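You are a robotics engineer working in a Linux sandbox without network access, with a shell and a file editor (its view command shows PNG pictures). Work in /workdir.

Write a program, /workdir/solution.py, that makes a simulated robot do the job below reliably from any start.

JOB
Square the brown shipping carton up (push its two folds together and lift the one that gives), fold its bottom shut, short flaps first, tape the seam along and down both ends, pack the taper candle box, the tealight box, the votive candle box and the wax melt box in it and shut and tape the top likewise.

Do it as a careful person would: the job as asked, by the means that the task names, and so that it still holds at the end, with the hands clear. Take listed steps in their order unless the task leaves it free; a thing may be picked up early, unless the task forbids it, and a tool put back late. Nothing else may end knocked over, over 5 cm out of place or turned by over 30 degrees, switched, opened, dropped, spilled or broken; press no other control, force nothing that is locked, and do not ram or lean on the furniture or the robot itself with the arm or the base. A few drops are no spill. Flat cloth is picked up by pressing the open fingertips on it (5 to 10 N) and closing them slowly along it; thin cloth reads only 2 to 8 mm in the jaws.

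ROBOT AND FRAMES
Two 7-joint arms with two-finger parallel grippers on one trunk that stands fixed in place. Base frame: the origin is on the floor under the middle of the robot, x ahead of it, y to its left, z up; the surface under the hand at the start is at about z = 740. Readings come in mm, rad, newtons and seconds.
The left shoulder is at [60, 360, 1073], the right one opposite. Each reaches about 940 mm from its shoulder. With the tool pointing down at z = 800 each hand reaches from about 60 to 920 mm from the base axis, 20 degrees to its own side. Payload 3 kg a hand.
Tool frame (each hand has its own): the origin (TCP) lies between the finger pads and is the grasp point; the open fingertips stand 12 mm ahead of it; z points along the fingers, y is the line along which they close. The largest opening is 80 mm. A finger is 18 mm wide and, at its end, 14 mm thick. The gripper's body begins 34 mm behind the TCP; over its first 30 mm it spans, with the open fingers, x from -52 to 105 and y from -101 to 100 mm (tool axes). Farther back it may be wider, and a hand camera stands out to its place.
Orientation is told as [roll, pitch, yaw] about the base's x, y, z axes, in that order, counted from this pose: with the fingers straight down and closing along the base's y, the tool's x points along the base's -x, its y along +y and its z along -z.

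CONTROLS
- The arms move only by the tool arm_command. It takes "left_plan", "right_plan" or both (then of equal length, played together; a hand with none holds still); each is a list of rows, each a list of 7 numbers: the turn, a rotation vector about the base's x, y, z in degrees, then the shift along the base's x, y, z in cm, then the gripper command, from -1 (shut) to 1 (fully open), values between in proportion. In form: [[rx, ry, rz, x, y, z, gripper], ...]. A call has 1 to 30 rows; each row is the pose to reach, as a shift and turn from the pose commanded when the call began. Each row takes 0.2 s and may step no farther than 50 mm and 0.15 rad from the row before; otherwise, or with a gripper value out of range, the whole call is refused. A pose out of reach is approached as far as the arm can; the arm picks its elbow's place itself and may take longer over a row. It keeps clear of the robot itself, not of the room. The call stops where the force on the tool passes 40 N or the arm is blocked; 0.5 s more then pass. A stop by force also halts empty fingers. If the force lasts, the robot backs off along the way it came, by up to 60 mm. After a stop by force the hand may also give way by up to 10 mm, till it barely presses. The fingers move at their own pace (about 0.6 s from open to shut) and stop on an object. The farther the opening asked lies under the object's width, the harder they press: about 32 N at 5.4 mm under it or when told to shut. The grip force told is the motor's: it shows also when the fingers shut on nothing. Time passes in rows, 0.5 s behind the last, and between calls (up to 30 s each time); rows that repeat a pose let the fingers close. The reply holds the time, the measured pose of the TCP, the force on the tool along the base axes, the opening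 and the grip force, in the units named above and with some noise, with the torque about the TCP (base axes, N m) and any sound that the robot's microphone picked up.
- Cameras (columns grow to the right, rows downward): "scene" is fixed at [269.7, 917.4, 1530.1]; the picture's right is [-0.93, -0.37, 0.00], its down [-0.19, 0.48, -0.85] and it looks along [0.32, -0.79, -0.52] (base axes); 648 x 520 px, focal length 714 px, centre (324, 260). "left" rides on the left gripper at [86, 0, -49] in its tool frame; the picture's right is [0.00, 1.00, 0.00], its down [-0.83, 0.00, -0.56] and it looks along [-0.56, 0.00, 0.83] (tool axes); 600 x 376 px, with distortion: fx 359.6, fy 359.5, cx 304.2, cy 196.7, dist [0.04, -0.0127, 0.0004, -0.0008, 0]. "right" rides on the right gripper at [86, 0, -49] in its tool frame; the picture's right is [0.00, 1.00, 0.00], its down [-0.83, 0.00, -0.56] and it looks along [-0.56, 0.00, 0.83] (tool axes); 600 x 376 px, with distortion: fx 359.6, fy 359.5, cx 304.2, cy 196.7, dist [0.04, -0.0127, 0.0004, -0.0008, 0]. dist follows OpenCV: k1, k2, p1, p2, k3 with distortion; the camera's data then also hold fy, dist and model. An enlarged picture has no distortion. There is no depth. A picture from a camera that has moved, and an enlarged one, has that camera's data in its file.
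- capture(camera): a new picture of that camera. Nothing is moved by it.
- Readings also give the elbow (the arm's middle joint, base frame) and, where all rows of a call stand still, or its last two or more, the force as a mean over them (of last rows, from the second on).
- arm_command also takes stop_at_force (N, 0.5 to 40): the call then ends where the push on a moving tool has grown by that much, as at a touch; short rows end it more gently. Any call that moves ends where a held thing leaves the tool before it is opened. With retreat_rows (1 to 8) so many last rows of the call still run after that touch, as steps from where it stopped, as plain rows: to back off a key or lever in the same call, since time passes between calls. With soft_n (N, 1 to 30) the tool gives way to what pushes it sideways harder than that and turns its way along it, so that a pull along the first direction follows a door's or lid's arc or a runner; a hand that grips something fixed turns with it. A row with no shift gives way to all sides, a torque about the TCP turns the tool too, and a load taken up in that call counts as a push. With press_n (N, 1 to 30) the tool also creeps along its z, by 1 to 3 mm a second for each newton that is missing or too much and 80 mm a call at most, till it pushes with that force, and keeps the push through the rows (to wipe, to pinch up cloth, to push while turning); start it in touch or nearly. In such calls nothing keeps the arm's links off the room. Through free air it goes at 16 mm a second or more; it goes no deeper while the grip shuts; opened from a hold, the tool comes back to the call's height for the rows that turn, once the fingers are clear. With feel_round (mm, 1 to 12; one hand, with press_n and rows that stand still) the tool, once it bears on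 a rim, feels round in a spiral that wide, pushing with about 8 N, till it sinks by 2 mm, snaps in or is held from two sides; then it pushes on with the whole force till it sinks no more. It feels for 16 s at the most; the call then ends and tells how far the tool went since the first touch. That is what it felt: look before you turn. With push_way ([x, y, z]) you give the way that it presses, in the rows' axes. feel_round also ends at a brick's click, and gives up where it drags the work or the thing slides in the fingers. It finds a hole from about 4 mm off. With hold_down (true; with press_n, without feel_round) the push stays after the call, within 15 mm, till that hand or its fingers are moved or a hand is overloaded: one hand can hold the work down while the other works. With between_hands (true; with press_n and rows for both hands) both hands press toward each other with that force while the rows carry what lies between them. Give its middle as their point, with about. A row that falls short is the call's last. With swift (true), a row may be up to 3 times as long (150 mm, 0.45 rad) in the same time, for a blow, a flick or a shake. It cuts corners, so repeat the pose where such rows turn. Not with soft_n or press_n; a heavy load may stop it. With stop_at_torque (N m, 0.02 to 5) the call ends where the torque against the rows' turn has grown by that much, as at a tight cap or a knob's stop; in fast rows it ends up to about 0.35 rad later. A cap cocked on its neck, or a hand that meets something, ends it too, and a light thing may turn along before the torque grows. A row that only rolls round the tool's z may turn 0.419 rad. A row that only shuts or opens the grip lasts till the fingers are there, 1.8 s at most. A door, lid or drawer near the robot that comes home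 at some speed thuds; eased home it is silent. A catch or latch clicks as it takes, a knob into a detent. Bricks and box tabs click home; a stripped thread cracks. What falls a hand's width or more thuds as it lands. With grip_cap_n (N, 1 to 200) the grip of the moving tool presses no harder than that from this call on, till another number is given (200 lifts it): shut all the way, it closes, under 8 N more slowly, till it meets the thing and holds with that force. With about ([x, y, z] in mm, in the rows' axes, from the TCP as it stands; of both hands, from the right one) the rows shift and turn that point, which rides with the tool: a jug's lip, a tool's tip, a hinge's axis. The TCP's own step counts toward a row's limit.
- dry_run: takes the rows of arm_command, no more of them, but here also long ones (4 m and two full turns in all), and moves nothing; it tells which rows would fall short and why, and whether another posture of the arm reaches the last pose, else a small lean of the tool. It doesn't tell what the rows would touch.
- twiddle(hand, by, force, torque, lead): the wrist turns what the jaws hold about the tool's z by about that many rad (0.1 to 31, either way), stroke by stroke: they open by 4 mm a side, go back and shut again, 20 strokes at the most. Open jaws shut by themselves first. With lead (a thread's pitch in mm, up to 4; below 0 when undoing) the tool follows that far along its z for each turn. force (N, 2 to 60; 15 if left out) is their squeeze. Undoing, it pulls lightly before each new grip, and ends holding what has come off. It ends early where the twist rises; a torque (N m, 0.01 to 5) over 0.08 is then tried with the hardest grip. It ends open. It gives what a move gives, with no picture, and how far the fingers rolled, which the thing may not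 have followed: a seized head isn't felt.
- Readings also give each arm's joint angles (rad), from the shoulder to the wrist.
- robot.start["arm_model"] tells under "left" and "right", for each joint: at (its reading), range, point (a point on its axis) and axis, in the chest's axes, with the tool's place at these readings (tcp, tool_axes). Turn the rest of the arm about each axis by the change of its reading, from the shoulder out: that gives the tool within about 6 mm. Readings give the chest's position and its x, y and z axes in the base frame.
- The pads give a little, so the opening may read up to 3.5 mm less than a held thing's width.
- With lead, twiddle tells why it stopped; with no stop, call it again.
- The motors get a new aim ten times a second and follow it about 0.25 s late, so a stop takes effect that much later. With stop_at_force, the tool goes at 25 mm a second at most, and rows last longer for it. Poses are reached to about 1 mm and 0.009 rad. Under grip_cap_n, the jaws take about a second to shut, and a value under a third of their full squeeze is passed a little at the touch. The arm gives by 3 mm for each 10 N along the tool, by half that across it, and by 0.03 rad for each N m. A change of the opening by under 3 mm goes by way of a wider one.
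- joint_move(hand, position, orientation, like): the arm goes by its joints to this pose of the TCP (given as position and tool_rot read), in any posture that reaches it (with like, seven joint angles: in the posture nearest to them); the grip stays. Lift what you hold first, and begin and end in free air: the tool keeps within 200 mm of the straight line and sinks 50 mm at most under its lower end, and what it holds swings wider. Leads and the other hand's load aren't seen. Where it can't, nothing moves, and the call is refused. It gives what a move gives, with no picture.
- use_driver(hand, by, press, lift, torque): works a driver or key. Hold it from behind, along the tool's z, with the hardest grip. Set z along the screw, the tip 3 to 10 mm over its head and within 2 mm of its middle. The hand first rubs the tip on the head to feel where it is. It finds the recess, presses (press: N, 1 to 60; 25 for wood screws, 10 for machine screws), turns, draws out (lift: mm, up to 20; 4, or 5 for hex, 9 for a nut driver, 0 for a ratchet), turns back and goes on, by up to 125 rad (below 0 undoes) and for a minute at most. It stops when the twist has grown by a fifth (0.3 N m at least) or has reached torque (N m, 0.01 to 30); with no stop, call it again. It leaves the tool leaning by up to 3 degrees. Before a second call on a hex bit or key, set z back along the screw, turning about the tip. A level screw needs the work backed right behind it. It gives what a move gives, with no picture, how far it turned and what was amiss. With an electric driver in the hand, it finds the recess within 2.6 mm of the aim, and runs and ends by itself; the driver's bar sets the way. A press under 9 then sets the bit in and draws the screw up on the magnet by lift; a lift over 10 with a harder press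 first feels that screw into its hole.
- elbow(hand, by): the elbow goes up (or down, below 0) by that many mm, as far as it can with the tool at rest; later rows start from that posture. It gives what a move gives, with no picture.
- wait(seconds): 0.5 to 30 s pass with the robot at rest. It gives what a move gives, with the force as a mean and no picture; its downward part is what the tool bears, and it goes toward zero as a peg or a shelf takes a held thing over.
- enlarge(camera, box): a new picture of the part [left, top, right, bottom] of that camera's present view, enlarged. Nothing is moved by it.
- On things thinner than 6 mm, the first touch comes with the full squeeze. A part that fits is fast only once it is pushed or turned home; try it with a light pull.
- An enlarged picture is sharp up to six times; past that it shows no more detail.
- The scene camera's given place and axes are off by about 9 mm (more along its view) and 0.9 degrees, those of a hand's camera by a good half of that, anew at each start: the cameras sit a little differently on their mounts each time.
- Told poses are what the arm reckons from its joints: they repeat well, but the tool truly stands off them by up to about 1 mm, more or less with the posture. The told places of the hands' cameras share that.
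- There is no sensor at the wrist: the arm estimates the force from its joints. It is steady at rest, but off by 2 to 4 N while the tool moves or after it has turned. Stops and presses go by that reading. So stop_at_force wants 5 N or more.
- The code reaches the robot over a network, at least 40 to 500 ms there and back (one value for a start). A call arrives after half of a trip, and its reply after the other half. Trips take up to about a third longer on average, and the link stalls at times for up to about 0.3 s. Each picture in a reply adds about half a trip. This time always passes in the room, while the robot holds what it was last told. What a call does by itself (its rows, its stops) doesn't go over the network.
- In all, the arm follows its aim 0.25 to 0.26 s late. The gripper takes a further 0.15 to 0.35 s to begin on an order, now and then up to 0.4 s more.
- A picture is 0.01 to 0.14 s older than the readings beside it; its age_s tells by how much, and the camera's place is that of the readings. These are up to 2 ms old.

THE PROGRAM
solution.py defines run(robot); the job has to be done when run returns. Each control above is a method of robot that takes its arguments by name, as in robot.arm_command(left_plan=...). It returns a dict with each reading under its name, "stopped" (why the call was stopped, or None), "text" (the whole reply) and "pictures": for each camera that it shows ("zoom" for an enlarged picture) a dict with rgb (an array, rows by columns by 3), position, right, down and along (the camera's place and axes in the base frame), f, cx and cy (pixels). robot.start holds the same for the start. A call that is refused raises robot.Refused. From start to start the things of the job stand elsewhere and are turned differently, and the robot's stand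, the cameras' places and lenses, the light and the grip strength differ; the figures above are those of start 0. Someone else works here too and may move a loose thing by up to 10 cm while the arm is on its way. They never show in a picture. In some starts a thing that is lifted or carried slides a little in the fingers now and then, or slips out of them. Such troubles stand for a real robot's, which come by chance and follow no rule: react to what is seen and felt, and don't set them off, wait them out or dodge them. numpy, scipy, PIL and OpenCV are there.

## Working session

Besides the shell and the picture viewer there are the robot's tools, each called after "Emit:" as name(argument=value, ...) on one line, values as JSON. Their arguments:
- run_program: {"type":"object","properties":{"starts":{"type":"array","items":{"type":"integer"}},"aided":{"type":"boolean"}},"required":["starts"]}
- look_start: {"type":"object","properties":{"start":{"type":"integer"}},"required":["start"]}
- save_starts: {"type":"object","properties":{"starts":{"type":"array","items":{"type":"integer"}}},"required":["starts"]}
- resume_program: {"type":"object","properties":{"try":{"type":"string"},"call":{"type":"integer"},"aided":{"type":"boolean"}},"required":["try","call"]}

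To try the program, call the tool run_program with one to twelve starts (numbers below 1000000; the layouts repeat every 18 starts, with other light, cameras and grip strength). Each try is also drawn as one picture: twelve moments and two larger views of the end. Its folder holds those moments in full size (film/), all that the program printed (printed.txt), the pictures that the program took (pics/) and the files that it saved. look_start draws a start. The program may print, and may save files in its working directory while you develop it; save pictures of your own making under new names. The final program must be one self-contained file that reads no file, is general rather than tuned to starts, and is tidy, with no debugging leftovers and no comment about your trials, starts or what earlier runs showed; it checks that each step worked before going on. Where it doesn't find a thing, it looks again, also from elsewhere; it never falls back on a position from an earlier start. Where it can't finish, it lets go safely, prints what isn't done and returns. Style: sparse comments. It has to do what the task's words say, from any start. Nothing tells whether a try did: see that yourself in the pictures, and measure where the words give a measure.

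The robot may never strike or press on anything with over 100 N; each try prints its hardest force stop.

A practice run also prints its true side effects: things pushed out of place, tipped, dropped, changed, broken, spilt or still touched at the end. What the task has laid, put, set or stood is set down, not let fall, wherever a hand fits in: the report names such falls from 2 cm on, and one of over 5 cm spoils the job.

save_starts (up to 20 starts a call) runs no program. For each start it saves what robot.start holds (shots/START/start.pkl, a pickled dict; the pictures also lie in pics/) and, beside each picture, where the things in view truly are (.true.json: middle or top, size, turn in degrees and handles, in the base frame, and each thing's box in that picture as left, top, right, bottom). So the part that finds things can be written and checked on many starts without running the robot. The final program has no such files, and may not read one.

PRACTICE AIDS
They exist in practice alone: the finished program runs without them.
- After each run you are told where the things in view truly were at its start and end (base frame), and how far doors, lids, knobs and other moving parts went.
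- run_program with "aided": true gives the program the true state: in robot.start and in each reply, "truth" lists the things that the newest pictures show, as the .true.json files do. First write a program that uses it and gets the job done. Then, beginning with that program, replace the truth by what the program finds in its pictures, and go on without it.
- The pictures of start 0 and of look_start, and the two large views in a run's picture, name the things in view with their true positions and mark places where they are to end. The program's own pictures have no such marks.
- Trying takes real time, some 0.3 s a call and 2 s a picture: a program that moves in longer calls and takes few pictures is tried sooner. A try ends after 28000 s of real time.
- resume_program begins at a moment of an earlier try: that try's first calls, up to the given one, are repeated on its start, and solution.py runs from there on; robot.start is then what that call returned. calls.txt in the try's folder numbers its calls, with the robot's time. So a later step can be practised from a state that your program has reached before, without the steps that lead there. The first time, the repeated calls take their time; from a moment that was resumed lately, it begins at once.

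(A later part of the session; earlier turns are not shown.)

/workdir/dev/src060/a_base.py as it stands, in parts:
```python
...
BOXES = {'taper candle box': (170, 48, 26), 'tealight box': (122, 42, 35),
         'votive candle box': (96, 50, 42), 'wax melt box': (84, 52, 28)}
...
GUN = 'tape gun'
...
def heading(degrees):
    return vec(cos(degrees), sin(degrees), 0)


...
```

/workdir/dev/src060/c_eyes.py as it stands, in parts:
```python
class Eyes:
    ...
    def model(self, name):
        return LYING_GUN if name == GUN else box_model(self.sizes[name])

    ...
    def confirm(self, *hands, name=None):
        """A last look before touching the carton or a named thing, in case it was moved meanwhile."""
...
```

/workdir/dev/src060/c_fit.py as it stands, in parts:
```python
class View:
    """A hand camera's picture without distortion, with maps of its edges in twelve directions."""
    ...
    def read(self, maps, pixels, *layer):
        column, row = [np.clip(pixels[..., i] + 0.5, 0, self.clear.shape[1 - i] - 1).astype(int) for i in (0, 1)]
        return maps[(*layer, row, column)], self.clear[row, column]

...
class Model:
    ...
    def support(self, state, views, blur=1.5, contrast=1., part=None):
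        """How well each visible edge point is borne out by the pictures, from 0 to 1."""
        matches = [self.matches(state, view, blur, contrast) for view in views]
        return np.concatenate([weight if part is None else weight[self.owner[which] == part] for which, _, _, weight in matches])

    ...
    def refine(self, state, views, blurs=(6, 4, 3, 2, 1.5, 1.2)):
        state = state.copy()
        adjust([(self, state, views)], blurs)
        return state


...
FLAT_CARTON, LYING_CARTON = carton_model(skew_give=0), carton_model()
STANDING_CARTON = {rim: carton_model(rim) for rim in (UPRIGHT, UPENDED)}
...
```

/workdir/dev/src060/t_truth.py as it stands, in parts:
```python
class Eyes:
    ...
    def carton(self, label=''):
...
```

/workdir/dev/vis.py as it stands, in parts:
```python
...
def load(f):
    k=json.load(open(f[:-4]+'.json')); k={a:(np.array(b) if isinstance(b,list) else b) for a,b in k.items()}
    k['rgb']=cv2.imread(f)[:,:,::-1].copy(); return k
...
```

```bash
cd /workdir && cat src/c_fit.py src/c_eyes.py
```

```text
class View:
    """A hand camera's picture without distortion, with maps of its edges in twelve directions."""

    WAYS = 12

    def __init__(self, picture, mount, opening=80., shrink=1):
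        self.mount = mount
        self.place = np.array(picture['position'], float)
        self.axes = np.column_stack([picture[key] for key in ('right', 'down', 'along')])
        self.focal, self.centre = vec(picture['f'], picture.get('fy', picture['f'])), vec(picture['cx'], picture['cy'])
        lens = np.diag([*self.focal, 1.])
        lens[:2, 2] = self.centre
        self.rgb = cv2.undistort(np.maximum(picture['rgb'], 1).astype(np.uint8), lens, vec(*picture.get('dist', [0] * 5)))
        if shrink > 1:
            self.rgb = cv2.resize(self.rgb, None, fx=1 / shrink, fy=1 / shrink, interpolation=cv2.INTER_AREA)
            self.focal, self.centre = self.focal / shrink, (self.centre + 0.5) / shrink - 0.5
        rows, columns = np.indices(self.rgb.shape[:2])
        aside = np.abs(columns - self.centre[0]) / self.focal[0]
        fingers = (rows > self.centre[1] + 0.27 * self.focal[1]) & (aside > opening / 216 - 0.07) & (aside < opening / 160 + 0.35)
        self.clear = cv2.erode(self.rgb.any(2).astype(np.uint8), np.ones((9, 9)), borderValue=0).astype(bool) & ~fingers

        r, g, b = cv2.split(np.log(cv2.GaussianBlur(self.rgb.astype(np.float32), (0, 0), 1) + 8))
        self.tint = np.dstack([r - g, g - b])

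        r, g, b = cv2.split(np.log(cv2.GaussianBlur(self.rgb.astype(np.float32), (0, 0), 0.7) + 25))
        layers = cv2.merge([(r + g + b) / 3, r - g, (g - b) * 0.7])
        layers -= 0.8 * cv2.GaussianBlur(layers, (0, 0), 3)
        slopes = [cv2.Scharr(layers, -1, *order) for order in ((1, 0), (0, 1))]
        grid = np.dstack(np.mgrid[-6:7, -6:7][::-1])
        strength = []
        for way in np.arange(self.WAYS) * 180 / self.WAYS:
            along, across = heading(way)[:2], heading(way + 90)[:2]
            line = np.exp(-(grid @ along) ** 2 / 18 - (grid @ across) ** 2 / 0.4)
            slope = cv2.filter2D(cv2.addWeighted(slopes[0], across[0], slopes[1], across[1], 0), -1, line / line.sum())
            strength.append(np.linalg.norm(slope, axis=2))
        strength = np.array(strength)
        strength = np.maximum(strength - 0.8 * np.roll(strength, self.WAYS // 2, 0), 0) / max(3 * np.median(strength[::3]), 0.1)
        self.strength = strength
        near = np.array([cv2.GaussianBlur(cv2.dilate(self.belief(s), np.ones((11, 11))), (0, 0), 3) for s in strength])
        self.near = near - 0.6 * near.mean(0) - 0.15

    @staticmethod
    def belief(strength):
        return strength ** 2 / (1 + strength ** 2)

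    def eye(self):
        return self.place + self.axes @ self.mount[:3]

    def true_axes(self):
        return self.axes @ cv2.Rodrigues(np.radians(self.mount[3:]))[0]

    def project(self, points):
        d = (points - self.eye()) @ self.true_axes()
        return self.centre + self.focal * d[..., :2] / np.maximum(d[..., 2:], 1e-3)

    def on_level(self, pixels, z):
        rays = np.c_[(pixels - self.centre) / self.focal, np.ones(len(pixels))] @ self.true_axes().T
        return self.eye() + rays * (z - self.eye()[2]) / np.minimum(rays[:, 2:], -1e-3)

    def shows(self, pixels):
        return self.read(self.clear, pixels)[0]

    def coloured(self, colour):
        a, b = cv2.split(self.tint)
        return {'red': (a > 0.28) & (b < 0.45 * a), 'blue': (a < -0.12) & (b < -0.14),
                'green': (a < -0.15) & (b > 0.05), 'yellow': (b > 0.8) & (a < 0.24 * b) & (a > 0)}[colour]

    def blobs(self, colour, z):
        """Where patches of a colour would lie if they were at that height."""
        mask = cv2.morphologyEx(self.coloured(colour).astype(np.uint8), cv2.MORPH_CLOSE, np.ones((5, 5)))
        _, _, stats, middles = cv2.connectedComponentsWithStats(mask)
        return self.on_level(middles[1:][stats[1:, cv2.CC_STAT_AREA] > 120], z)

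    def read(self, maps, pixels, *layer):
        column, row = [np.clip(pixels[..., i] + 0.5, 0, self.clear.shape[1 - i] - 1).astype(int) for i in (0, 1)]
        return maps[(*layer, row, column)], self.clear[row, column]

    def directions(self, points, tangents):
        along = self.project(points + tangents) - self.project(points)
        angle = np.arctan2(along[:, 1], along[:, 0])
        return np.rint(angle / np.pi * self.WAYS).astype(int) % self.WAYS, np.c_[-np.sin(angle), np.cos(angle)]

    def match(self, points, tangents, blur, contrast=1.):
        """For each point of a model's edge: its normal, the likeliest edge pixel on it and that pixel's weight."""
        pixels = self.project(points)
        way, normal = self.directions(points, tangents)
        offsets = np.arange(-np.ceil(2.5 * blur) - 1, np.ceil(2.5 * blur) + 2)
        line = pixels[:, None] + offsets[:, None] * normal[:, None]
        profile = map_coordinates(self.strength, [way[:, None] + 0 * offsets, line[..., 1], line[..., 0]], order=1)
        before, here, after = profile[:, :-2], profile[:, 1:-1], profile[:, 2:]
        offset = offsets[1:-1] + (after - before) / np.maximum(2 * (2 * here - before - after), 1e-6)
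        weight = ((here > before) & (here >= after)) * self.belief(here / contrast) * np.exp(-(offset / blur) ** 2 / 2)
        best = np.arange(len(points)), (weight * here ** 0.2).argmax(1)
        return normal, pixels + normal * np.clip(offset[best], -99, 99)[:, None], weight[best]


def block(size, pace=12.):
    """A block's half size and its edges as rows of point, tangent and the two faces' normals."""
    half, axes, rows = np.array(size) / 2, np.eye(3), []
    for i, j, k in ((0, 1, 2), (1, 2, 0), (2, 0, 1)):
        count = int(size[i] / pace)
        for a, b, t in itertools.product((-1, 1), (-1, 1), (np.arange(count) - (count - 1) / 2) * pace):
            rows.append([axes[i] * t + (axes[j] * a + axes[k] * b) * half, axes[i], axes[j] * a, axes[k] * b])
    return half, np.array(rows)


def ring(radius, pace=7.):
    """The upper rim of a cylinder, in the form of a block."""
    angles = np.linspace(0, 360, int(2 * np.pi * radius / pace), endpoint=False)
    return np.zeros(3), np.array([[heading(a) * radius, heading(a + 90), Z, Z] for a in angles])


class Model:
    """Rigid parts, and a function that places them for a state [x, y, yaw, ...]."""

    def __init__(self, parts, placing, give):
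        self.halves = np.array([half for half, _ in parts])
        self.rows = np.concatenate([rows for _, rows in parts])
        self.owner = np.concatenate([[i] * len(rows) for i, (_, rows) in enumerate(parts)]).astype(int)
        self.placing = placing
        self.give = vec(*give)

    def points(self, state, which):
        origins, turns = self.placing(state)
        return origins[self.owner[which]] + np.einsum('nij,nj->ni', turns[self.owner[which]], self.rows[which, 0])

    def visible(self, state, view):
        """Indices, places and tangents of the edge points that face the camera and aren't hidden or joined."""
        origins, turns = self.placing(state)
        points, tangents, a, b = np.einsum('nij,nkj->kni', turns[self.owner], self.rows)
        points = points + origins[self.owner]
        sight = view.eye() - points
        which = np.flatnonzero(np.maximum((sight * a).sum(1), (sight * b).sum(1)) > 0)

        def local(p):
            return (p - origins[:, None]) @ turns

        halves = self.halves[:, None]
        for out, back in ((a, b), (b, a)):
            which = which[~(np.abs(local((points + 1.2 * out - 0.7 * back)[which])) < halves).all(2).any(0)]
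        start = local((points + 0.2 * (a + b))[which])
        way = local(view.eye()[None]) - start + 1e-9
        enter, leave = (-np.sign(way) * halves - start) / way, (np.sign(way) * halves - start) / way
        which = which[~(np.maximum(enter.max(2), 0) < leave.min(2)).any(0)]
        return which, points[which], tangents[which]

    def matches(self, state, view, blur, contrast=1.):
        which, points, tangents = self.visible(state, view)
        shown = view.shows(view.project(points))
        return which[shown], *view.match(points[shown], tangents[shown], blur, contrast)

    def support(self, state, views, blur=1.5, contrast=1., part=None):
        """How well each visible edge point is borne out by the pictures, from 0 to 1."""
        matches = [self.matches(state, view, blur, contrast) for view in views]
        return np.concatenate([weight if part is None else weight[self.owner[which] == part] for which, _, _, weight in matches])

    def merit(self, *arguments):
        return (self.support(*arguments) - 0.3).sum()

    def search(self, states, views, reach, pace, count):
        """The best few of some states, each slid over the table."""
        line = np.arange(-(reach // pace), reach // pace + 1) * pace
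        shifts = np.array(list(itertools.product(line, line, [0.])))
        found = []
        for state in states:
            score = np.zeros(len(shifts))
            for view in views:
                _, points, tangents = self.visible(state, view)
                stride = 1 + len(points) // 90
                points, tangents = points[::stride], tangents[::stride]
                value, inside = view.read(view.near, view.project(points + shifts[:, None]), view.directions(points, tangents)[0])
                score += (value * inside).sum(1) * stride
            found.append((score.max(), np.r_[state[:2] + shifts[score.argmax(), :2], state[2:]]))
        best = []
        for _, state in sorted(found, key=lambda f: -f[0]):
            if all(np.abs(state - other).max() > 11 for other in best):
                best.append(state)
        return best[:count]

    def refine(self, state, views, blurs=(6, 4, 3, 2, 1.5, 1.2)):
        state = state.copy()
        adjust([(self, state, views)], blurs)
        return state


MOUNT_GIVE = vec(4, 4, 10, 0.4, 0.4, 0.4)


def adjust(sightings, blurs, mounts=()):
    """Fits the states of (model, state, views), and the cameras' mount errors if given, in place."""
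    unknowns = [*mounts, *(state for _, state, _ in sightings)]
    gives = np.concatenate([MOUNT_GIVE] * len(mounts) + [model.give for model, _, _ in sightings])
    first = np.cumsum([0] + [len(u) for u in unknowns])
    for blur in blurs:
        normal, pull = np.eye(len(gives)), np.zeros(len(gives))
        pull[:6 * len(mounts)] = -np.ravel(mounts) / gives[:6 * len(mounts)]
        for model, state, views in sightings:
            for view in views:
                which, across, found, weight = model.matches(state, view, blur)

                def misses():
                    return ((found - view.project(model.points(state, which))) * across).sum(1)

                miss, slopes = misses(), np.zeros((len(gives), len(which)))
                for values, start in zip(unknowns, first):
                    if len(which) and (values is state or values is view.mount):
                        for i in np.flatnonzero(gives[start:start + len(values)]):
                            values[i] += 0.01
                            slopes[start + i] = (miss - misses()) * 100 * gives[start + i]
                            values[i] -= 0.01
                normal += slopes * weight / (2 * blur) ** 2 @ slopes.T
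                pull += slopes * weight / (2 * blur) ** 2 @ miss
        change = np.linalg.solve(normal, pull) * gives
        for values, start in zip(unknowns, first):
            values += change[start:start + len(values)]


def carton_model(rim=None, skew_give=10):
    """Lying, or standing with its upper hinges at rim. State: x, y, yaw, skew and the four upper flaps' bends."""
    lengths, heights = vec(LONG, SHORT, LONG, SHORT) - BOARD, vec(LONG_HIGH, SHORT_HIGH, LONG_HIGH, SHORT_HIGH)
    parts = [block((length, BOARD, height)) for length, height in zip(lengths, heights)]
    parts += [block((length - 5, BOARD, FLAP)) for length in lengths] * 2

    def placing(state):
        along = np.array([X, heading(state[3]), -X, -heading(state[3])])
        inward = along[:, [1, 0, 2]] * (-1, 1, 0)
        middles = np.roll(along * lengths[:, None], 1, 0) / 2 - inward * BOARD / 2
        bends = np.r_[np.zeros(4), state[4:], np.full(4, 90 if rim == UPRIGHT else 180)][:, None]
        along, up = np.tile(along, (3, 1)), Z * cos(bends) + np.tile(inward, (3, 1)) * sin(bends)
        origins = np.tile(middles, (3, 1)) + Z * np.r_[0 * heights, heights, -heights][:, None] / 2
        origins[4:] += up[4:] * FLAP / 2
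        turn = rot(Z, state[2])
        if rim:
            origins += Z * (rim - LONG_HIGH / 2)
        else:
            origins, turn = origins - middles[0] + Y * BOARD / 2, turn @ rot(X, 90)
        return at_height(state, TABLE) + origins @ turn.T, turn @ np.stack([along, np.cross(up, along), up], 2)

    return Model(parts, placing, (30, 30, 10, skew_give) + (10 if rim else 0,) * 4)


def rigid_model(parts, origins):
    """State: x, y, yaw of a thing on the table."""
    def placing(state):
        turn = rot(Z, state[2])
        return at_height(state, TABLE) + np.array(origins) @ turn.T, np.array([turn] * len(parts))
    return Model(parts, placing, (30, 30, 20))


@functools.cache
def box_model(size):
    return rigid_model([block(size, 7)], [(0, 0, size[2] / 2)])


def held_turn(state):
    return rot(Z, state[2]) @ rot(Y, state[4]) @ rot(X, state[5])


def held_placing(state):
    """The rims of the held gun's roll and hub. State: x, y, yaw, z, pitch, roll, off its place in a true grip."""
    turn = held_turn(state)
    return state[[0, 1, 3]] + np.outer((24, 24, 25, 28.5), turn[:, 2]), np.array([turn] * 4)


FLAT_CARTON, LYING_CARTON = carton_model(skew_give=0), carton_model()
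STANDING_CARTON = {rim: carton_model(rim) for rim in (UPRIGHT, UPENDED)}
LYING_GUN = rigid_model([ring(54), ring(38), ring(12.5), block((128, 20, 29), 7)],
                        [(0, 0, 53), (0, 0, 53), (103.5, -59.5, 55), (-123.5, -26.5, 29)])
HELD_GUN = Model([ring(radius, 2) for radius in (54, 38, 36, 14)], held_placing, (9, 9, 0, 9, 9, 3))


class Eyes:
    """Finds the things with the hand cameras and keeps where each was last seen."""

    SURVEY = [{L: (vec(760, 230, TABLE), 50, 20, 400), R: (vec(620, -380, TABLE), -60, 25, 420)},
              {L: (vec(620, 180, TABLE), -20, 34, 520), R: (vec(720, -280, TABLE), 5, 30, 500)},
              {L: (vec(600, 50, TABLE), -90, 42, 500), R: (vec(560, -50, TABLE), 90, 42, 500)},
              {L: (vec(520, 130, TABLE), -170, 25, 480), R: (vec(520, -220, TABLE), 170, 25, 480)}]
    FLAP_STAGES = [(0, 0, 0, 0), (0, 61, 0, 61), (0, 75, 42, 75), (42, 85, 42, 85), (90, 90, 90, 90)]

    def __init__(self, robot, arms):
        self.robot, self.arms = robot, arms
        self.mounts = {h: np.zeros(6) for h in (L, R)}
        self.places, self.sizes = {}, dict(BOXES)
        self.carton_model, self.carton, self.rim = FLAT_CARTON, None, None
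        self.views, self.seen_at = [], None
        self.edge = None

    def look(self, *hands, shrink=1):
        self.arms.wait()
        return [View(self.arms.note(self.robot.capture(camera=h))['pictures'][h], self.mounts[h], self.arms.width(h), shrink)
                for h in hands]

    def viewpoint(self, h, target, bearing, slope, distance):
        """An easy pose from which the camera looks at a target, as nearly along the bearing as may be."""
        def pose(turn, nearer):
            Q = rot(Z, bearing + turn) @ rot(Y, 34 - slope + nearer) @ DOWN
            return target - Q @ (distance * vec(-0.56, 0, 0.83) + vec(86, 0, -49)), Q

        def cost(change):
            p, Q = pose(*change)
            wrist = p - 200 * Q[:, 2]
            folded = (330 if h == L else 470) - np.linalg.norm((p - SHOULDER[h])[:2])
            excess = vec(3 * stretch(h, (p, Q)) + 30, 2 * (30 - self.arms.wrist_room(h, (p, Q))), folded,
                         self.arms.wall + 150 - min(p[1], wrist[1]), 290 - min(p[0], wrist[0]))
            return abs(change[0]) + 3 * abs(change[1]) + np.maximum(excess, 0).sum()
        return pose(*min(itertools.product(range(-180, 180, 10), (0, 10, 20, -10, -20)), key=cost))

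    def look_at(self, sights, height=1080):
        self.arms.travel({h: self.viewpoint(h, *sight) for h, sight in sights.items()}, height)
        return self.look(*sights)

    def survey(self):
        """Finds everything from several sides, and with that how the cameras really sit on the hands."""
        views = [view for sights in self.SURVEY for view in self.look_at(sights, 1040)]
        self.work_out(views)

    def work_out(self, views):
        states = FLAT_CARTON.search([vec(530, 60, yaw, 2, 0, 0, 0, 0) for yaw in range(-180, 180, 5)], views[2:], 240, 12, 6)
        self.carton = max((FLAT_CARTON.refine(state, views, (8, 6, 4, 4)) for state in states),
                          key=lambda state: FLAT_CARTON.merit(state, views, 4))
        for name in COLOURS:
            self.locate(name, views, 5)
        sightings = [(FLAT_CARTON, self.carton, views)] + [(self.model(name), state, views) for name, state in self.places.items()]
        adjust(sightings, (12, 10, 8, 8, 6, 6, 5, 4, 4, 3, 3, 2, 2, 1.5, 1.2, 1.2), list(self.mounts.values()))
        if FLAT_CARTON.support(self.carton, views).mean() < 0.3:
            raise Failed('the flat carton was not found')
        self.places.clear()
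        for name in COLOURS:
            self.locate(name, views)

        def line_support(start, tangent):
            points = start + np.outer(np.arange(0, 1100, 14), tangent)
            middle = at_height(self.carton, TABLE) + heading(self.carton[2]) * 85
            points = points[clearance(points, middle, self.carton[2], (410, 273, 7)) > 5]
            return sum(((view.match(points, tangent, 2)[2] - 0.35) * view.shows(view.project(points))).sum() for view in views)
        self.edge = max(range(200, 560, 2), key=lambda x: line_support(vec(x, -520, TABLE), Y))
        self.arms.wall = max(range(-750, -440, 2), key=lambda y: line_support(vec(self.edge, y, TABLE), X))

    # Boxes and gun

    def model(self, name):
        return LYING_GUN if name == GUN else box_model(self.sizes[name])

    def locate(self, name, views, blur=1.5):
        """Takes a box's or the gun's place on the table from pictures, if they show it well."""
        spots = []
        for p in np.concatenate([view.blobs(COLOURS[name], TABLE + 35) for view in views]):
            if 200 < p[0] < 1100 and abs(p[1]) < 750 and all(np.linalg.norm(p - q) > 40 for q in spots):
                spots.append(p)
        if name == GUN:
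            kinds = [(None, LYING_GUN, [heading(a) * 25 + Z * 54 for a in range(0, 360, 90)])]
        else:
            length, width, height = BOXES[name]
            kinds = [(size, box_model(size), size * np.array(list(itertools.product((-0.44, 0.44), (-0.3, 0.3), [1]))))
                     for size in ((length, width, height), (length, height, width))]
        found, masks = [], [view.coloured(COLOURS[name]) for view in views]
        for size, model, painted in kinds:
            for spot in spots:
                turned = [vec(*spot[:2], yaw) for yaw in range(-180, 0 if size else 180, 9)]
                for state in model.search(turned, views, 49, 7, 2):
                    state = model.refine(state, views, np.maximum((6, 4, 3, 2, 1.5, 1.5), blur))
                    support = model.support(state, views, blur)
                    paint = at_height(state, TABLE) + painted @ rot(Z, state[2]).T
                    right, shown = np.hstack([view.read(mask, view.project(paint)) for view, mask in zip(views, masks)])
                    if len(support) > 30 and support.mean() > 0.62 and right[shown].sum() > 0.4 * shown.sum():
                        found.append((support.mean(), state, size))
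            if any(support > 0.78 for support, _, _ in found):
                break
        if found:
            _, self.places[name], self.sizes[name] = max(found, key=lambda f: f[0])
        return bool(found)

    def find(self, name, h, height):
        """A close look at a thing, then wider ones until it is found."""
        sights = [sights[h] for sights in self.SURVEY]
        if name in self.places:
            place = at_height(self.places[name], TABLE + 30)
            bearing = azimuth(place - SHOULDER[h]) + 30
            sights = [(place, bearing, 34, 340), (place, bearing - 70, 30, 450)] + sights
        for sight in sights:
            if self.locate(name, self.look_at({h: sight}, height)):
                return self.places[name]
        raise Failed(f'the {name} was not found')

    def held_gun(self):
        """How the gun lies in the left hand, from the rims of its roll."""
        view, = self.look(L, shrink=3)
        p, Q = self.arms.pose(L)
        view.place, view.axes = GUN_TOOL @ Q.T @ (view.place - p) + GUN_GRIP, GUN_TOOL @ Q.T @ view.axes
        guesses = [vec(0, 0, 0, z, -0.77 * z, 0) for z in range(-24, 19, 3)]
        states = [HELD_GUN.refine(state, [view], (5, 4, 3, 3, 2, 2, 1.5, 1.5, 1, 1))
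                  for state in HELD_GUN.search(guesses, [view], 24, 2, 4)]
        state = max(states, key=lambda state: HELD_GUN.merit(state, [view]))
        support = HELD_GUN.support(state, [view])
        if len(support) < 40 or support.mean() < 0.6:
            raise Failed('the tape gun is not in the hand')
        return state

    # Carton

    def expect(self, rim, centre, yaw):
        self.rim, self.carton = rim, vec(*centre[:2], yaw, 90, 0, 0, 0, 0)

    def fit_carton(self, views, rim, wide):
        x, y, yaw = self.carton[:3]
        yaws = yaw + np.arange(-180 if wide else -30, 180 if wide else 31, 5)
        if rim:
            shapes = [(90, *bends) for bends in self.FLAP_STAGES] + [(skew, 0, 0, 0, 0) for skew in (62, 71, 80, 100, 109, 118)]
            kinds = [(STANDING_CARTON[rim], shapes)]
            yaws = range(-65, 115, 5) if wide else yaws
        else:
            kinds = [(FLAT_CARTON, [(2, 0, 0, 0, 0)]), (LYING_CARTON, [(skew, 0, 0, 0, 0) for skew in range(10, 91, 8)])]
        found = []
        for model, shapes in kinds:
            guesses = [vec(x, y, yaw, *shape) for yaw in yaws for shape in shapes]
            for state in model.search(guesses, views, 200 if wide else 50, 10, 4):
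                state = model.refine(state, views, (8, 6, 5, 4, 3, 3))
                if model is not LYING_CARTON or state[3] > 6:
                    found.append((model.merit(state, views, 3, 3), model, state))
        _, model, state = max(found, key=lambda f: f[0])
        if rim:
            for flap in (4, 6, 5, 7):
                bent = [np.r_[state[:flap], bend, state[flap + 1:]] for bend in (state[flap], *range(-30, 91, 5))]
                state = max(bent, key=lambda s: (model.support(s, views, 3, 4, flap) - 0.4).sum() - abs(s[flap] - state[flap]) / 10)
        state = model.refine(state, views, (3, 3, 2, 2, 1.5, 1.2))
        support = model.support(state, views)
        if len(support) < 150 or support.mean() < 0.42:
            return False
        self.carton_model, self.carton, self.rim = model, state, rim
        return True

    def see_carton(self, *other_rims):
        """The carton's middle, its long direction, its skew and its upper flaps' bends."""
        for turn, slope, distance in ((0, 38, 480), (-35, 30, 520), (25, 40, 520)):
            if self.seen_at == self.arms.last['clock']:
                break
            target = at_height(self.carton, TABLE + (self.rim - 40 if self.rim else 85 * sin(self.carton[3])))
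            if not self.rim:
                target += heading(self.carton[2]) * 85 * cos(self.carton[3])
            self.views = self.look_at({L: (target, turn - 35, slope, distance), R: (target, turn + 145, slope, distance)})
            self.arms.relax(L, R)
            if any(self.fit_carton(self.views, rim, wide) for rim in (self.rim, *other_rims) for wide in (False, True)):
                self.seen_at = self.arms.last['clock']
                for name, place in list(self.places.items()):
                    if self.model(name).merit(place, self.views, 1.5, 2) < 10:
                        self.locate(name, self.views)
        if self.seen_at != self.arms.last['clock']:
            raise Failed('the carton was not found')
        return at_height(self.carton, TABLE), heading(self.carton[2]), self.carton[3], self.carton[4:].copy()

    def posture(self, wanted, former):
        """How the carton stands now, in case an earlier attempt to turn it broke off."""
        self.see_carton(*{wanted, former} - {self.rim})
        return self.rim

    def in_carton(self, name):
        centre, s = at_height(self.carton, TABLE + 40), heading(self.carton[2])
        for bearing in (90, 0):
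            view, = self.look_at({R: (centre, self.carton[2] + bearing, 5, 330)}, TABLE + 250)
            if any(clearance(p, centre, azimuth(s), (LONG, SHORT, 99)) < 0 for p in view.blobs(COLOURS[name], centre[2])):
                self.places.pop(name, None)
                return True
        return False

    def confirm(self, *hands, name=None):
        """A last look before touching the carton or a named thing, in case it was moved meanwhile."""
        views = self.look(*hands, shrink=2)
        model, state = (self.model(name), self.places[name]) if name else (self.carton_model, self.carton)
        rival = model.refine(model.search([state], views, 110, 10, 1)[0], views, (4, 3, 2))
        here, there = [model.support(s, views, 3) for s in (state, rival)]
        elsewhere = np.linalg.norm((rival - state)[:2]) > 12 and there.sum() > here.sum()
        if len(here) > 10 and here.mean() < max(0.4, there.mean() - 0.12 if elsewhere else 0):
            raise Failed(f'the {name or "carton"} was moved')

    def tape_cover(self, views, points, across):
        """For each point on the seam, whether a picture shows tape there that differs from the card beside it."""
        covered = np.zeros(len(points), bool)
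        for view in views:
            lanes = points[:, None] + np.outer((-62, -54, 54, 62, -8, -4, 0, 4, 8), across)
            tint, inside = view.read(view.tint, view.project(lanes))
            middle = np.median(tint[:, 4:], 1)
            unlike = np.min([np.linalg.norm(middle - tint[:, side].mean(1), axis=1) for side in ([0, 1], [2, 3])], 0)
            covered |= inside.all(1) & (unlike > 0.13)
        return covered
```

```bash
cd /workdir && cat src/z_dev.py dev/tf.py dev/ed.py mk; ls; ls runs 2>/dev/null | tail -20
```

```text
import pickle, base64, time, traceback
np.set_printoptions(precision=1, suppress=True, linewidth=200)
_count = [0]; _truth = {}; _pics = {}
def dbg(*a):
    with open('dbg.txt', 'a') as f: print(_count[0], *a, file=f)
def _hook(cls, name):
    old = getattr(cls, name)
    def deco(f): setattr(cls, name, lambda self, *a, **k: f(old, self, *a, **k))
    return deco
@_hook(Arms, 'note')
def _(old, self, reply):
    _count[0] += 1
    extra = [l[:150] for l in reply['text'].split('\n') if not l.startswith(('clock', 'left_', 'right_', 'chest')) and 'joints allow' not in l and 'so far' not in l and 'as much as was asked' not in l and l != 'taken' and l.strip()]
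    extra = [l.replace('hand out of reach, approached as far as the arm can', 'SHORT').replace('(1 is at the shoulder)', '') for l in extra if 'mean over' not in l and not l.endswith('can: row 1')]
    if extra: dbg('!!', *extra)
    _truth.update({t['name'].replace('brown shipping carton', 'C').replace('red tape', 'tape'): t for t in reply.get('truth') or []})
    _pics.update(reply.get('pictures') or {})
    if 'left_position' in reply:
        with open('log.txt', 'a') as f:
            for h in (L, R): print(_count[0], h[0], *[np.round(reply[h + k], d).tolist() for k, d in (('_position', 0), ('_tool_rot', 2), ('_force', 1), ('_joint angles', 2), ('_elbow', 0), ('_grip_width', 1))], file=f)
    return old(self, reply)
@_hook(Eyes, 'look')
def _(old, self, *hands, **k):
    _truth.clear(); _pics.clear()
    v = old(self, *hands, **k)
    who = [f.name for f in traceback.extract_stack() if f.name not in ('_', '<lambda>', 'look_at')][-1]
    pickle.dump(dict(pics=_pics, truth=_truth, poses={h: self.arms.pose(h) for h in (L, R)}, widths={h: self.arms.width(h) for h in (L, R)}, eyes=_state(self), stage=_stage[0], count=_count[0]), open(f'look_{_count[0]:03d}_{who}.pkl', 'wb'))
    return v
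def _state(e): return {k: v for k, v in vars(e).items() if k in ('mounts', 'places', 'sizes', 'carton', 'rim', 'edge')} | dict(wall=e.arms.wall)
@_hook(Eyes, 'fit_carton')
def _(old, self, views, rim, wide):
    ok = old(self, views, rim, wide); t = true_carton(_truth, rim)
    dbg('C', *([self.carton.round(), f'{self.carton_model.support(self.carton, views).mean():.2f}', *(['err', (self.carton - t)[:4]] if t is not None else [])] if ok else ['NOT FOUND', rim, wide, t]))
    return ok
@_hook(Eyes, 'find')
def _(old, self, name, *a):
    p = old(self, name, *a); t = _truth.get(name)
    dbg('found', name, p, *([(p - t['centre'] - rot(Z, t['yaw']) @ vec(36.5, 9.6, 0) * (name == GUN))[:2], round(wrap(p[2] - t['yaw'], 180), 1)] if t else []))
    return p
def _tell(cls, name, show):
    @_hook(cls, name)
    def _(old, self, *a, **k):
        r = old(self, *a, **k); dbg(name, *show(self, a, r)); return r
_tell(Eyes, 'survey', lambda s, a, r: [s.edge, s.arms.wall, *s.mounts.values(), *[p.round() for p in s.places.values()]])
_tell(Eyes, 'held_gun', lambda s, a, r: [r])
_tell(Eyes, 'tape_cover', lambda s, a, r: [''.join('.#'[int(x)] for x in r)])
_tell(Arms, 'press', lambda s, a, r: [a[1], round(r, 1)])
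_tell(Arms, 'grip', lambda s, a, r: [s.width(a[0]), s.squeeze(a[0])])
_tell(Job, 'set_down', lambda s, a, r: [s.arms.pose(R)[0] - a[0][0]])
def save_state(j, what):
    dbg('==', what, 't', round(j.arms.last['clock']))
    pickle.dump(dict(eyes=_state(j.eyes), stage=_stage[0], count=_count[0], poses={h: j.arms.pose(h) for h in (L, R)}), open(f'state_{_count[0]}.pkl', 'wb'))
for _n in ('fold_short_flaps', 'fold_long_flap', 'tape', 'slide', 'taped'):
    _hook(Job, _n)(lambda old, self, *a, n=_n: (save_state(self, n), old(self, *a))[1])
_stage = [0]
@_hook(Job, 'plan')
def _(old, self):
    def wrapped(i, what, step):
        def go():
            _stage[0] = i; save_state(self, what)
            try: step()
            except Exception as e:
                dbg('FAILED', repr(e), [f'{f.name}:{f.lineno}' for f in traceback.extract_tb(e.__traceback__) if f.name not in ('_', '<lambda>', 'go')])
                _fails[0] += 1
                if _fails[0] > DEV['fails']: raise Halt
                raise
        return what, go
    first = 0
    if DEV['resume']:
        st = min(pickle.loads(base64.b64decode(DEV['resume'])), key=lambda st: sum(np.linalg.norm(st['poses'][h][0] - self.arms.pose(h)[0]) for h in (L, R))); vars(self.eyes).update(st['eyes']); self.arms.wall = st['eyes']['wall']; first = st['stage']; _count[0] = st['count']
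    return [wrapped(i, *p) for i, p in enumerate(old(self))][first:DEV['until']]
_fails = [0]
class Halt(Exception): pass
_run = run
def run(robot):
    try: _run(robot)
    except Halt: print('halted at call', _count[0])
import glob,pickle,sys
exec(''.join(open(f'/workdir/src/{n}.py').read() for n in ('a_base','b_arms','c_fit','c_eyes')))
rng=np.random.default_rng(0)
for f in sorted(f for r in sys.argv[1:] for f in glob.glob(f'/workdir/runs/{r}*/look_*.pkl')):
    who=f.split('look_')[1][4:-4]
    if who in('survey','see_carton','find','held_gun','taped','in_carton','pack'): continue
    d=pickle.load(open(f,'rb')); e=Eyes(None,None); vars(e).update(d['eyes'])
    e.carton_model=STANDING_CARTON[e.rim] if e.rim else FLAT_CARTON if e.carton[3]<6 else LYING_CARTON
    views=[View(p,e.mounts[h],d['widths'][h],2) for h,p in d['pics'].items()]; e.look=lambda *a,**k:views
    name=GUN if who=='take_gun' else min(BOXES,key=lambda n:np.linalg.norm((e.places.get(n,Z)-d['poses'][R][0])[:2])) if who in('pick','slide') else None
    st=e.places[name] if name else e.carton; out=''
    for r in (0,4,4,20,20,20,35,35,35,60,60,100,100):
        by=heading(rng.uniform(0,360))[:2]*r; st[:2]+=by
        try: e.confirm(name=name); out+='.'
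        except Failed: out+='M'
        st[:2]-=by
    print(who[:9],out,end=' | ')
def sub(name,*pairs):
    f=f'/workdir/src/{name}.py' if '/' not in name else name; s=open(f).read()
    for a,b in zip(pairs[::2],pairs[1::2]):
        if isinstance(a,tuple):
            i=s.index(a[0]); j=s.index(a[1],i) if a[1] else len(s); s=s[:i]+b+s[j:]
        else:
            assert s.count(a)==1,(s.count(a),a); s=s.replace(a,b)
    open(f,'w').write(s)
#!/usr/bin/env python3
"""./mk final | ./mk [fails=N] [until=N] [resume=runs/x/state_N.pkl] [extra=file]"""
import sys,base64,os,py_compile
os.chdir('/workdir')
import pickle,glob
def load(run,start,call,stage=None):
    f=(glob.glob(f'runs/{run}_start{start}/state_{int(call)}.pkl')+glob.glob(f'runs/{run}_start{start}/look_{int(call):03d}_*.pkl'))[0]
    d=pickle.load(open(f,'rb')); return dict(eyes=d['eyes'],poses=d['poses'],count=int(call),stage=int(stage) if stage else d['stage'])
s=''.join(open(f'src/{n}.py').read() for n in ('a_base','b_arms','c_fit','c_eyes','d_job'))
if sys.argv[1:]!=['final']:
    o=dict(a.split('=') for a in sys.argv[1:]); v=open('dev/vt.py').read()
    s+='\n\n'+v[v.index('def true_carton'):].split('\n#END')[0]+open('src/z_dev.py').read()
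    s+='DEV = %r\n'%dict(fails=int(o.get('fails',0)),until=int(o.get('until',99)),resume='resume' in o and base64.b64encode(pickle.dumps([load(*x.split('/')) for x in o['resume'].split(',')])))
    if 'extra' in o: s+=open(o['extra']).read()
open('solution.py','w').write(s); py_compile.compile('solution.py',doraise=True)
__pycache__
b
d
dev
lg
mk
mont.py
pics
runs
shots
solution.py
src
start0
v
054_start14
054_start4
055_start0
055_start1
055_start13
055_start4
056_start13
057_start1
058_start13
058_start15
058_start2
058_start4
059_start11
059_start14
059_start16
059_start4
060_start13
060_start14
060_start16
060_start4
```

View /workdir/v/m.png

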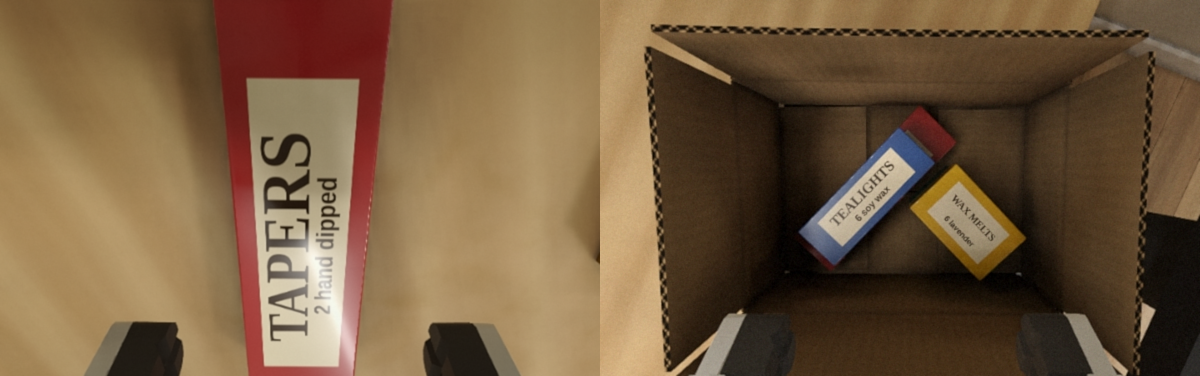

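```bash
cd /workdir && cat > dev/tf.py <<'E'
import glob,pickle,sys
exec(''.join(open(f'/workdir/src/{n}.py').read() for n in ('a_base','b_arms','c_fit','c_eyes')))
np.set_printoptions(precision=1,suppress=True)
rng=np.random.default_rng(0)
only=[a[1:] for a in sys.argv[1:] if a[0]=='=']
for f in sorted(f for r in sys.argv[1:] for f in glob.glob(f'/workdir/runs/{r}*/look_*.pkl')):
    who=f.split('look_')[1][4:-4]
    if who in('survey','see_carton','find','held_gun','taped','in_carton'): continue
    d=pickle.load(open(f,'rb')); e=Eyes(None,None); vars(e).update(d['eyes'])
    e.carton_model=STANDING_CARTON[e.rim] if e.rim else FLAT_CARTON if e.carton[3]<6 else LYING_CARTON
    views=[View(p,e.mounts[h],d['widths'][h],2) for h,p in d['pics'].items()]; e.look=lambda *a,**k:views
    name=None
    if list(d['pics'])==[L] and GUN in e.places and np.linalg.norm((e.places[GUN]-d['poses'][L][0])[:2])<90 and d['poses'][L][0][2]<860: name=GUN
    if list(d['pics'])==[R] and d['poses'][R][0][2]<880: name=min(BOXES,key=lambda n:np.linalg.norm((e.places.get(n,Z)-d['poses'][R][0])[:2]))
    kind=(name or 'carton').split()[-1]
    if only and kind not in only: continue
    st=e.places[name] if name else e.carton; out=''
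    m=e.model(name) if name else e.carton_model
    sup=m.support(st,views,3); rf=m.refine(st,views,(4,3,2))
    for r in (0,4,4,20,20,20,35,35,35,60,60,100,100):
        by=heading(rng.uniform(0,360))[:2]*r; st[:2]+=by
        try: e.confirm(name=name); out+='.'
        except Failed: out+='M'
        st[:2]-=by
    print(f.split('/')[3][:3],f.split('start')[1].split('/')[0],d['count'],(name or 'carton')[:5],out,len(sup),f'{sup.mean():.2f}',(rf-st)[:3],f'{m.support(rf,views,3).mean():.2f}')
E
python3 dev/tf.py 060 059 =box =gun 2>&1 | tail -50
```

```text
059 11 27 teali ...MMMMMMMMMM 62 0.97 [0.3 0.4 0.1] 0.98
059 14 51 teali ...MMMMMMM..M 64 0.84 [1.2 0.5 0. ] 0.94
059 14 71 teali ...MMMMMMMMMM 54 0.95 [0.6 0.5 0.1] 0.98
059 16 26 teali ...MM.MMMMMMM 28 0.90 [-1.6 -0.3  0.2] 0.99
059 16 50 teali MMMMMMMMMMMMM 54 0.06 [-0.6 -3.8  1. ] 0.09
059 4 25 teali ...MMMMMMMMMM 62 0.93 [-0.7  1.2 -0. ] 0.97
059 4 41 teali ...MMMMMMMMMM 62 0.91 [-1.   0.9 -0. ] 0.96
060 13 39 votiv ...MMMMMMMMMM 48 0.94 [-1.  -0.1  0.5] 0.98
060 13 247 tape  ...MMMMMMMMMM 90 0.96 [-0.1  0.2  0.5] 0.97
060 13 378 taper MM.MMMMMMMMMM 40 0.81 [ 1.4 -0.5 -0.1] 0.98
060 14 28 teali ...MMMM.MM..M 51 0.91 [-1.4 -0.9  0.2] 0.98
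060 14 204 tape  ...MMMMMMMMMM 81 0.93 [ 0.5 -1.   0.4] 0.97
060 14 345 taper ...MMMMMM.MMM 40 0.96 [-0.2  0.1 -0.3] 0.97
060 14 375 teali ...MMMMMMMMMM 62 0.96 [-0.1  0.6  0.3] 0.98
060 14 401 votiv ...MMMMMMMMMM 59 0.96 [ 0.5 -0.1 -0.3] 0.97
060 14 429 wax m ...MMMMMMMMMM 53 0.94 [ 0.7 -0.7 -0.1] 0.98
060 14 508 tape  ...MMMMMMMMMM 82 0.96 [ 0.2 -0.6  0.3] 0.97
060 16 26 teali ...MMMMMMMM.M 46 0.79 [-2.3 -1.4  0.5] 0.96
060 16 198 tape  ...MMMMMMMMMM 84 0.94 [-0.5  0.5  0.5] 0.98
060 16 343 taper .MMMMMMM.M.MM 43 0.93 [-0.4 -0.6  0.1] 0.99
060 16 372 teali ...MM.MM.MMMM 38 0.94 [-0.7 -0.4 -0.1] 0.99
060 16 400 votiv MMMMMMMMMMMMM 59 0.09 [ 3.  -8.   0.6] 0.11
060 16 424 votiv ...M.MMMM.MMM 46 0.83 [-2.  -0.7  0.3] 0.93
060 16 443 votiv ...MMMMMMMMMM 59 0.95 [-0.2 -1.2 -0.1] 0.99
060 16 472 wax m ...MMMMMMMMMM 53 0.98 [ 0.5 -0.   0.1] 0.98
060 16 553 tape  ...MMMMMMMMMM 82 0.92 [-0.6  0.6  0.9] 0.98
060 4 26 teali .....MMMM.MMM 58 0.90 [-0.8 -1.2  0.2] 0.95
060 4 199 tape  ...MMMMMMMMMM 82 0.94 [-0.3  0.8  0.4] 0.97
```

```bash
cd /workdir && SKIP=' press \| C \[\|held_gun\|grip [0-9]\|== fold\|heard: rip[, rip]*$' ./d 060_start13 060_start4 2>&1 | cut -c1-220 | head -120; cat d
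```

```text
-- 060_start13
0 == finding the things t 0
19 survey 440 -584 [-2.2 -3.5 -7.3 0 -0 -1 ] [-0.3 0.6 0.3 0.3 0.1 -0.5] [683 -388 -109] [868 -98 -125] [909 -242 -172] [517 -335 -22] [869 188 -80]
19 == bringing the boxes within reach t 25
24 found tealight box [867.6 -100.2 -125.5] [0.6 -1.2] 0.5
24 == slide t 58
24 FAILED Failed('the tealight box is out of reach') ['gather:1389', 'within_reach:1380', 'slide:1363']
29 == bringing the boxes within reach t 73
35 found votive candle box [907.8 -243.3 -172.1] [0.8 -1.3] 0.9
35 == slide t 90
54 found votive candle box [867.9 -242.6 -172 ] [0.9 -1.6] 1.0
54 == squaring the carton t 127
92 !! stopped in row 3 (left hand): the force on the tool passed its limit at 40 N (the readings are from after the stop); the commanded pose is now the mea
92 FAILED Failed('an arm was stopped or could not reach') ['square:987']
100 == squaring the carton t 205
144 == standing it bottom up t 300
236 == tape t 501
244 found tape gun [869.1 187.5 -79.6] [-0.7 0.8] 0.4
290 !! heard: snap
314 == taped t 670
314 tape_cover #############################################
323 tape_cover ###########
326 tape_cover ###########
326 == turning it over t 694
371 == packing the taper candle box t 776
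375 found taper candle box [681.5 -387.7 -108.7] [-0.5 -0.7] 0.3
378 FAILED Failed('the taper candle box was moved') ['pack:1424', 'confirm:847']
-- 060_start4
0 == finding the things t 0
17 survey 340 -536 [-2.3 1.1 3.6 -0.3 0.1 0.4] [-4.3 1.6 -8.4 0.2 -0.2 -0.5] [564 -320 -62] [818 -17 -87] [725 -66 7] [702 -294 -122] [770 237 -80]
17 == bringing the boxes within reach t 21
22 found tealight box [817.8 -16.9 -86.9] [-0.2 0.1] 0.1
22 == slide t 56
42 found tealight box [818 -165.3 -87.9] [-0 -0.3] 0.1
42 == squaring the carton t 94
92 == standing it bottom up t 190
187 == tape t 381
196 found tape gun [770.8 236.7 -80 ] [1 -0] -0.0
242 !! heard: snap
267 == taped t 542
267 tape_cover #############################################
276 tape_cover ###########
279 tape_cover ###########
279 == turning it over t 562
318 !! left SHORT: row 1 (row 1: joint 5, 6 at its end ; short by 3.0 mm and 0.035 rad)
318 FAILED Failed('an arm was stopped or could not reach') ['turn_over:1279']
321 !! left SHORT: row 1 (row 1: joint 5, 6 at its end ; short by 32.0 mm and 0.0 rad)
323 !! left SHORT: row 1 (row 1: joint 5, 6 at its end ; short by 29.0 mm and 0.0 rad)
323 == turning it over t 630
324 !! left SHORT: row 1 (row 1: joint 5, 6 at its end ; short by 27.0 mm and 0.0 rad)
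324 FAILED Failed('an arm was stopped or could not reach') ['turn_over:1253', 'posture:827', 'see_carton:814', 'look_at:683', 'travel:295']
325 !! left SHORT: row 1 (row 1: joint 5, 6 at its end ; short by 24.0 mm and 0.0 rad)
326 !! left SHORT: row 1 (row 1: joint 5, 6 at its end ; short by 23.0 mm and 0.0 rad)
326 == turning it over t 632
327 !! left SHORT: row 1 (row 1: joint 5, 6 at its end ; short by 22.0 mm and 0.0 rad)
327 FAILED Failed('an arm was stopped or could not reach') ['turn_over:1253', 'posture:827', 'see_carton:814', 'look_at:683', 'travel:295']
#!/bin/bash
for r in "$@"; do for f in /workdir/runs/$r*/dbg.txt; do echo "-- $(basename $(dirname $f))"; grep -v "${SKIP:-XXXX}" $f | sed -E 's/  +/ /g; s/\[ /[/g; s/\.( |\])/\1/g' | cut -c1-${W:-190} | tail -${N:-200}; done; done
```

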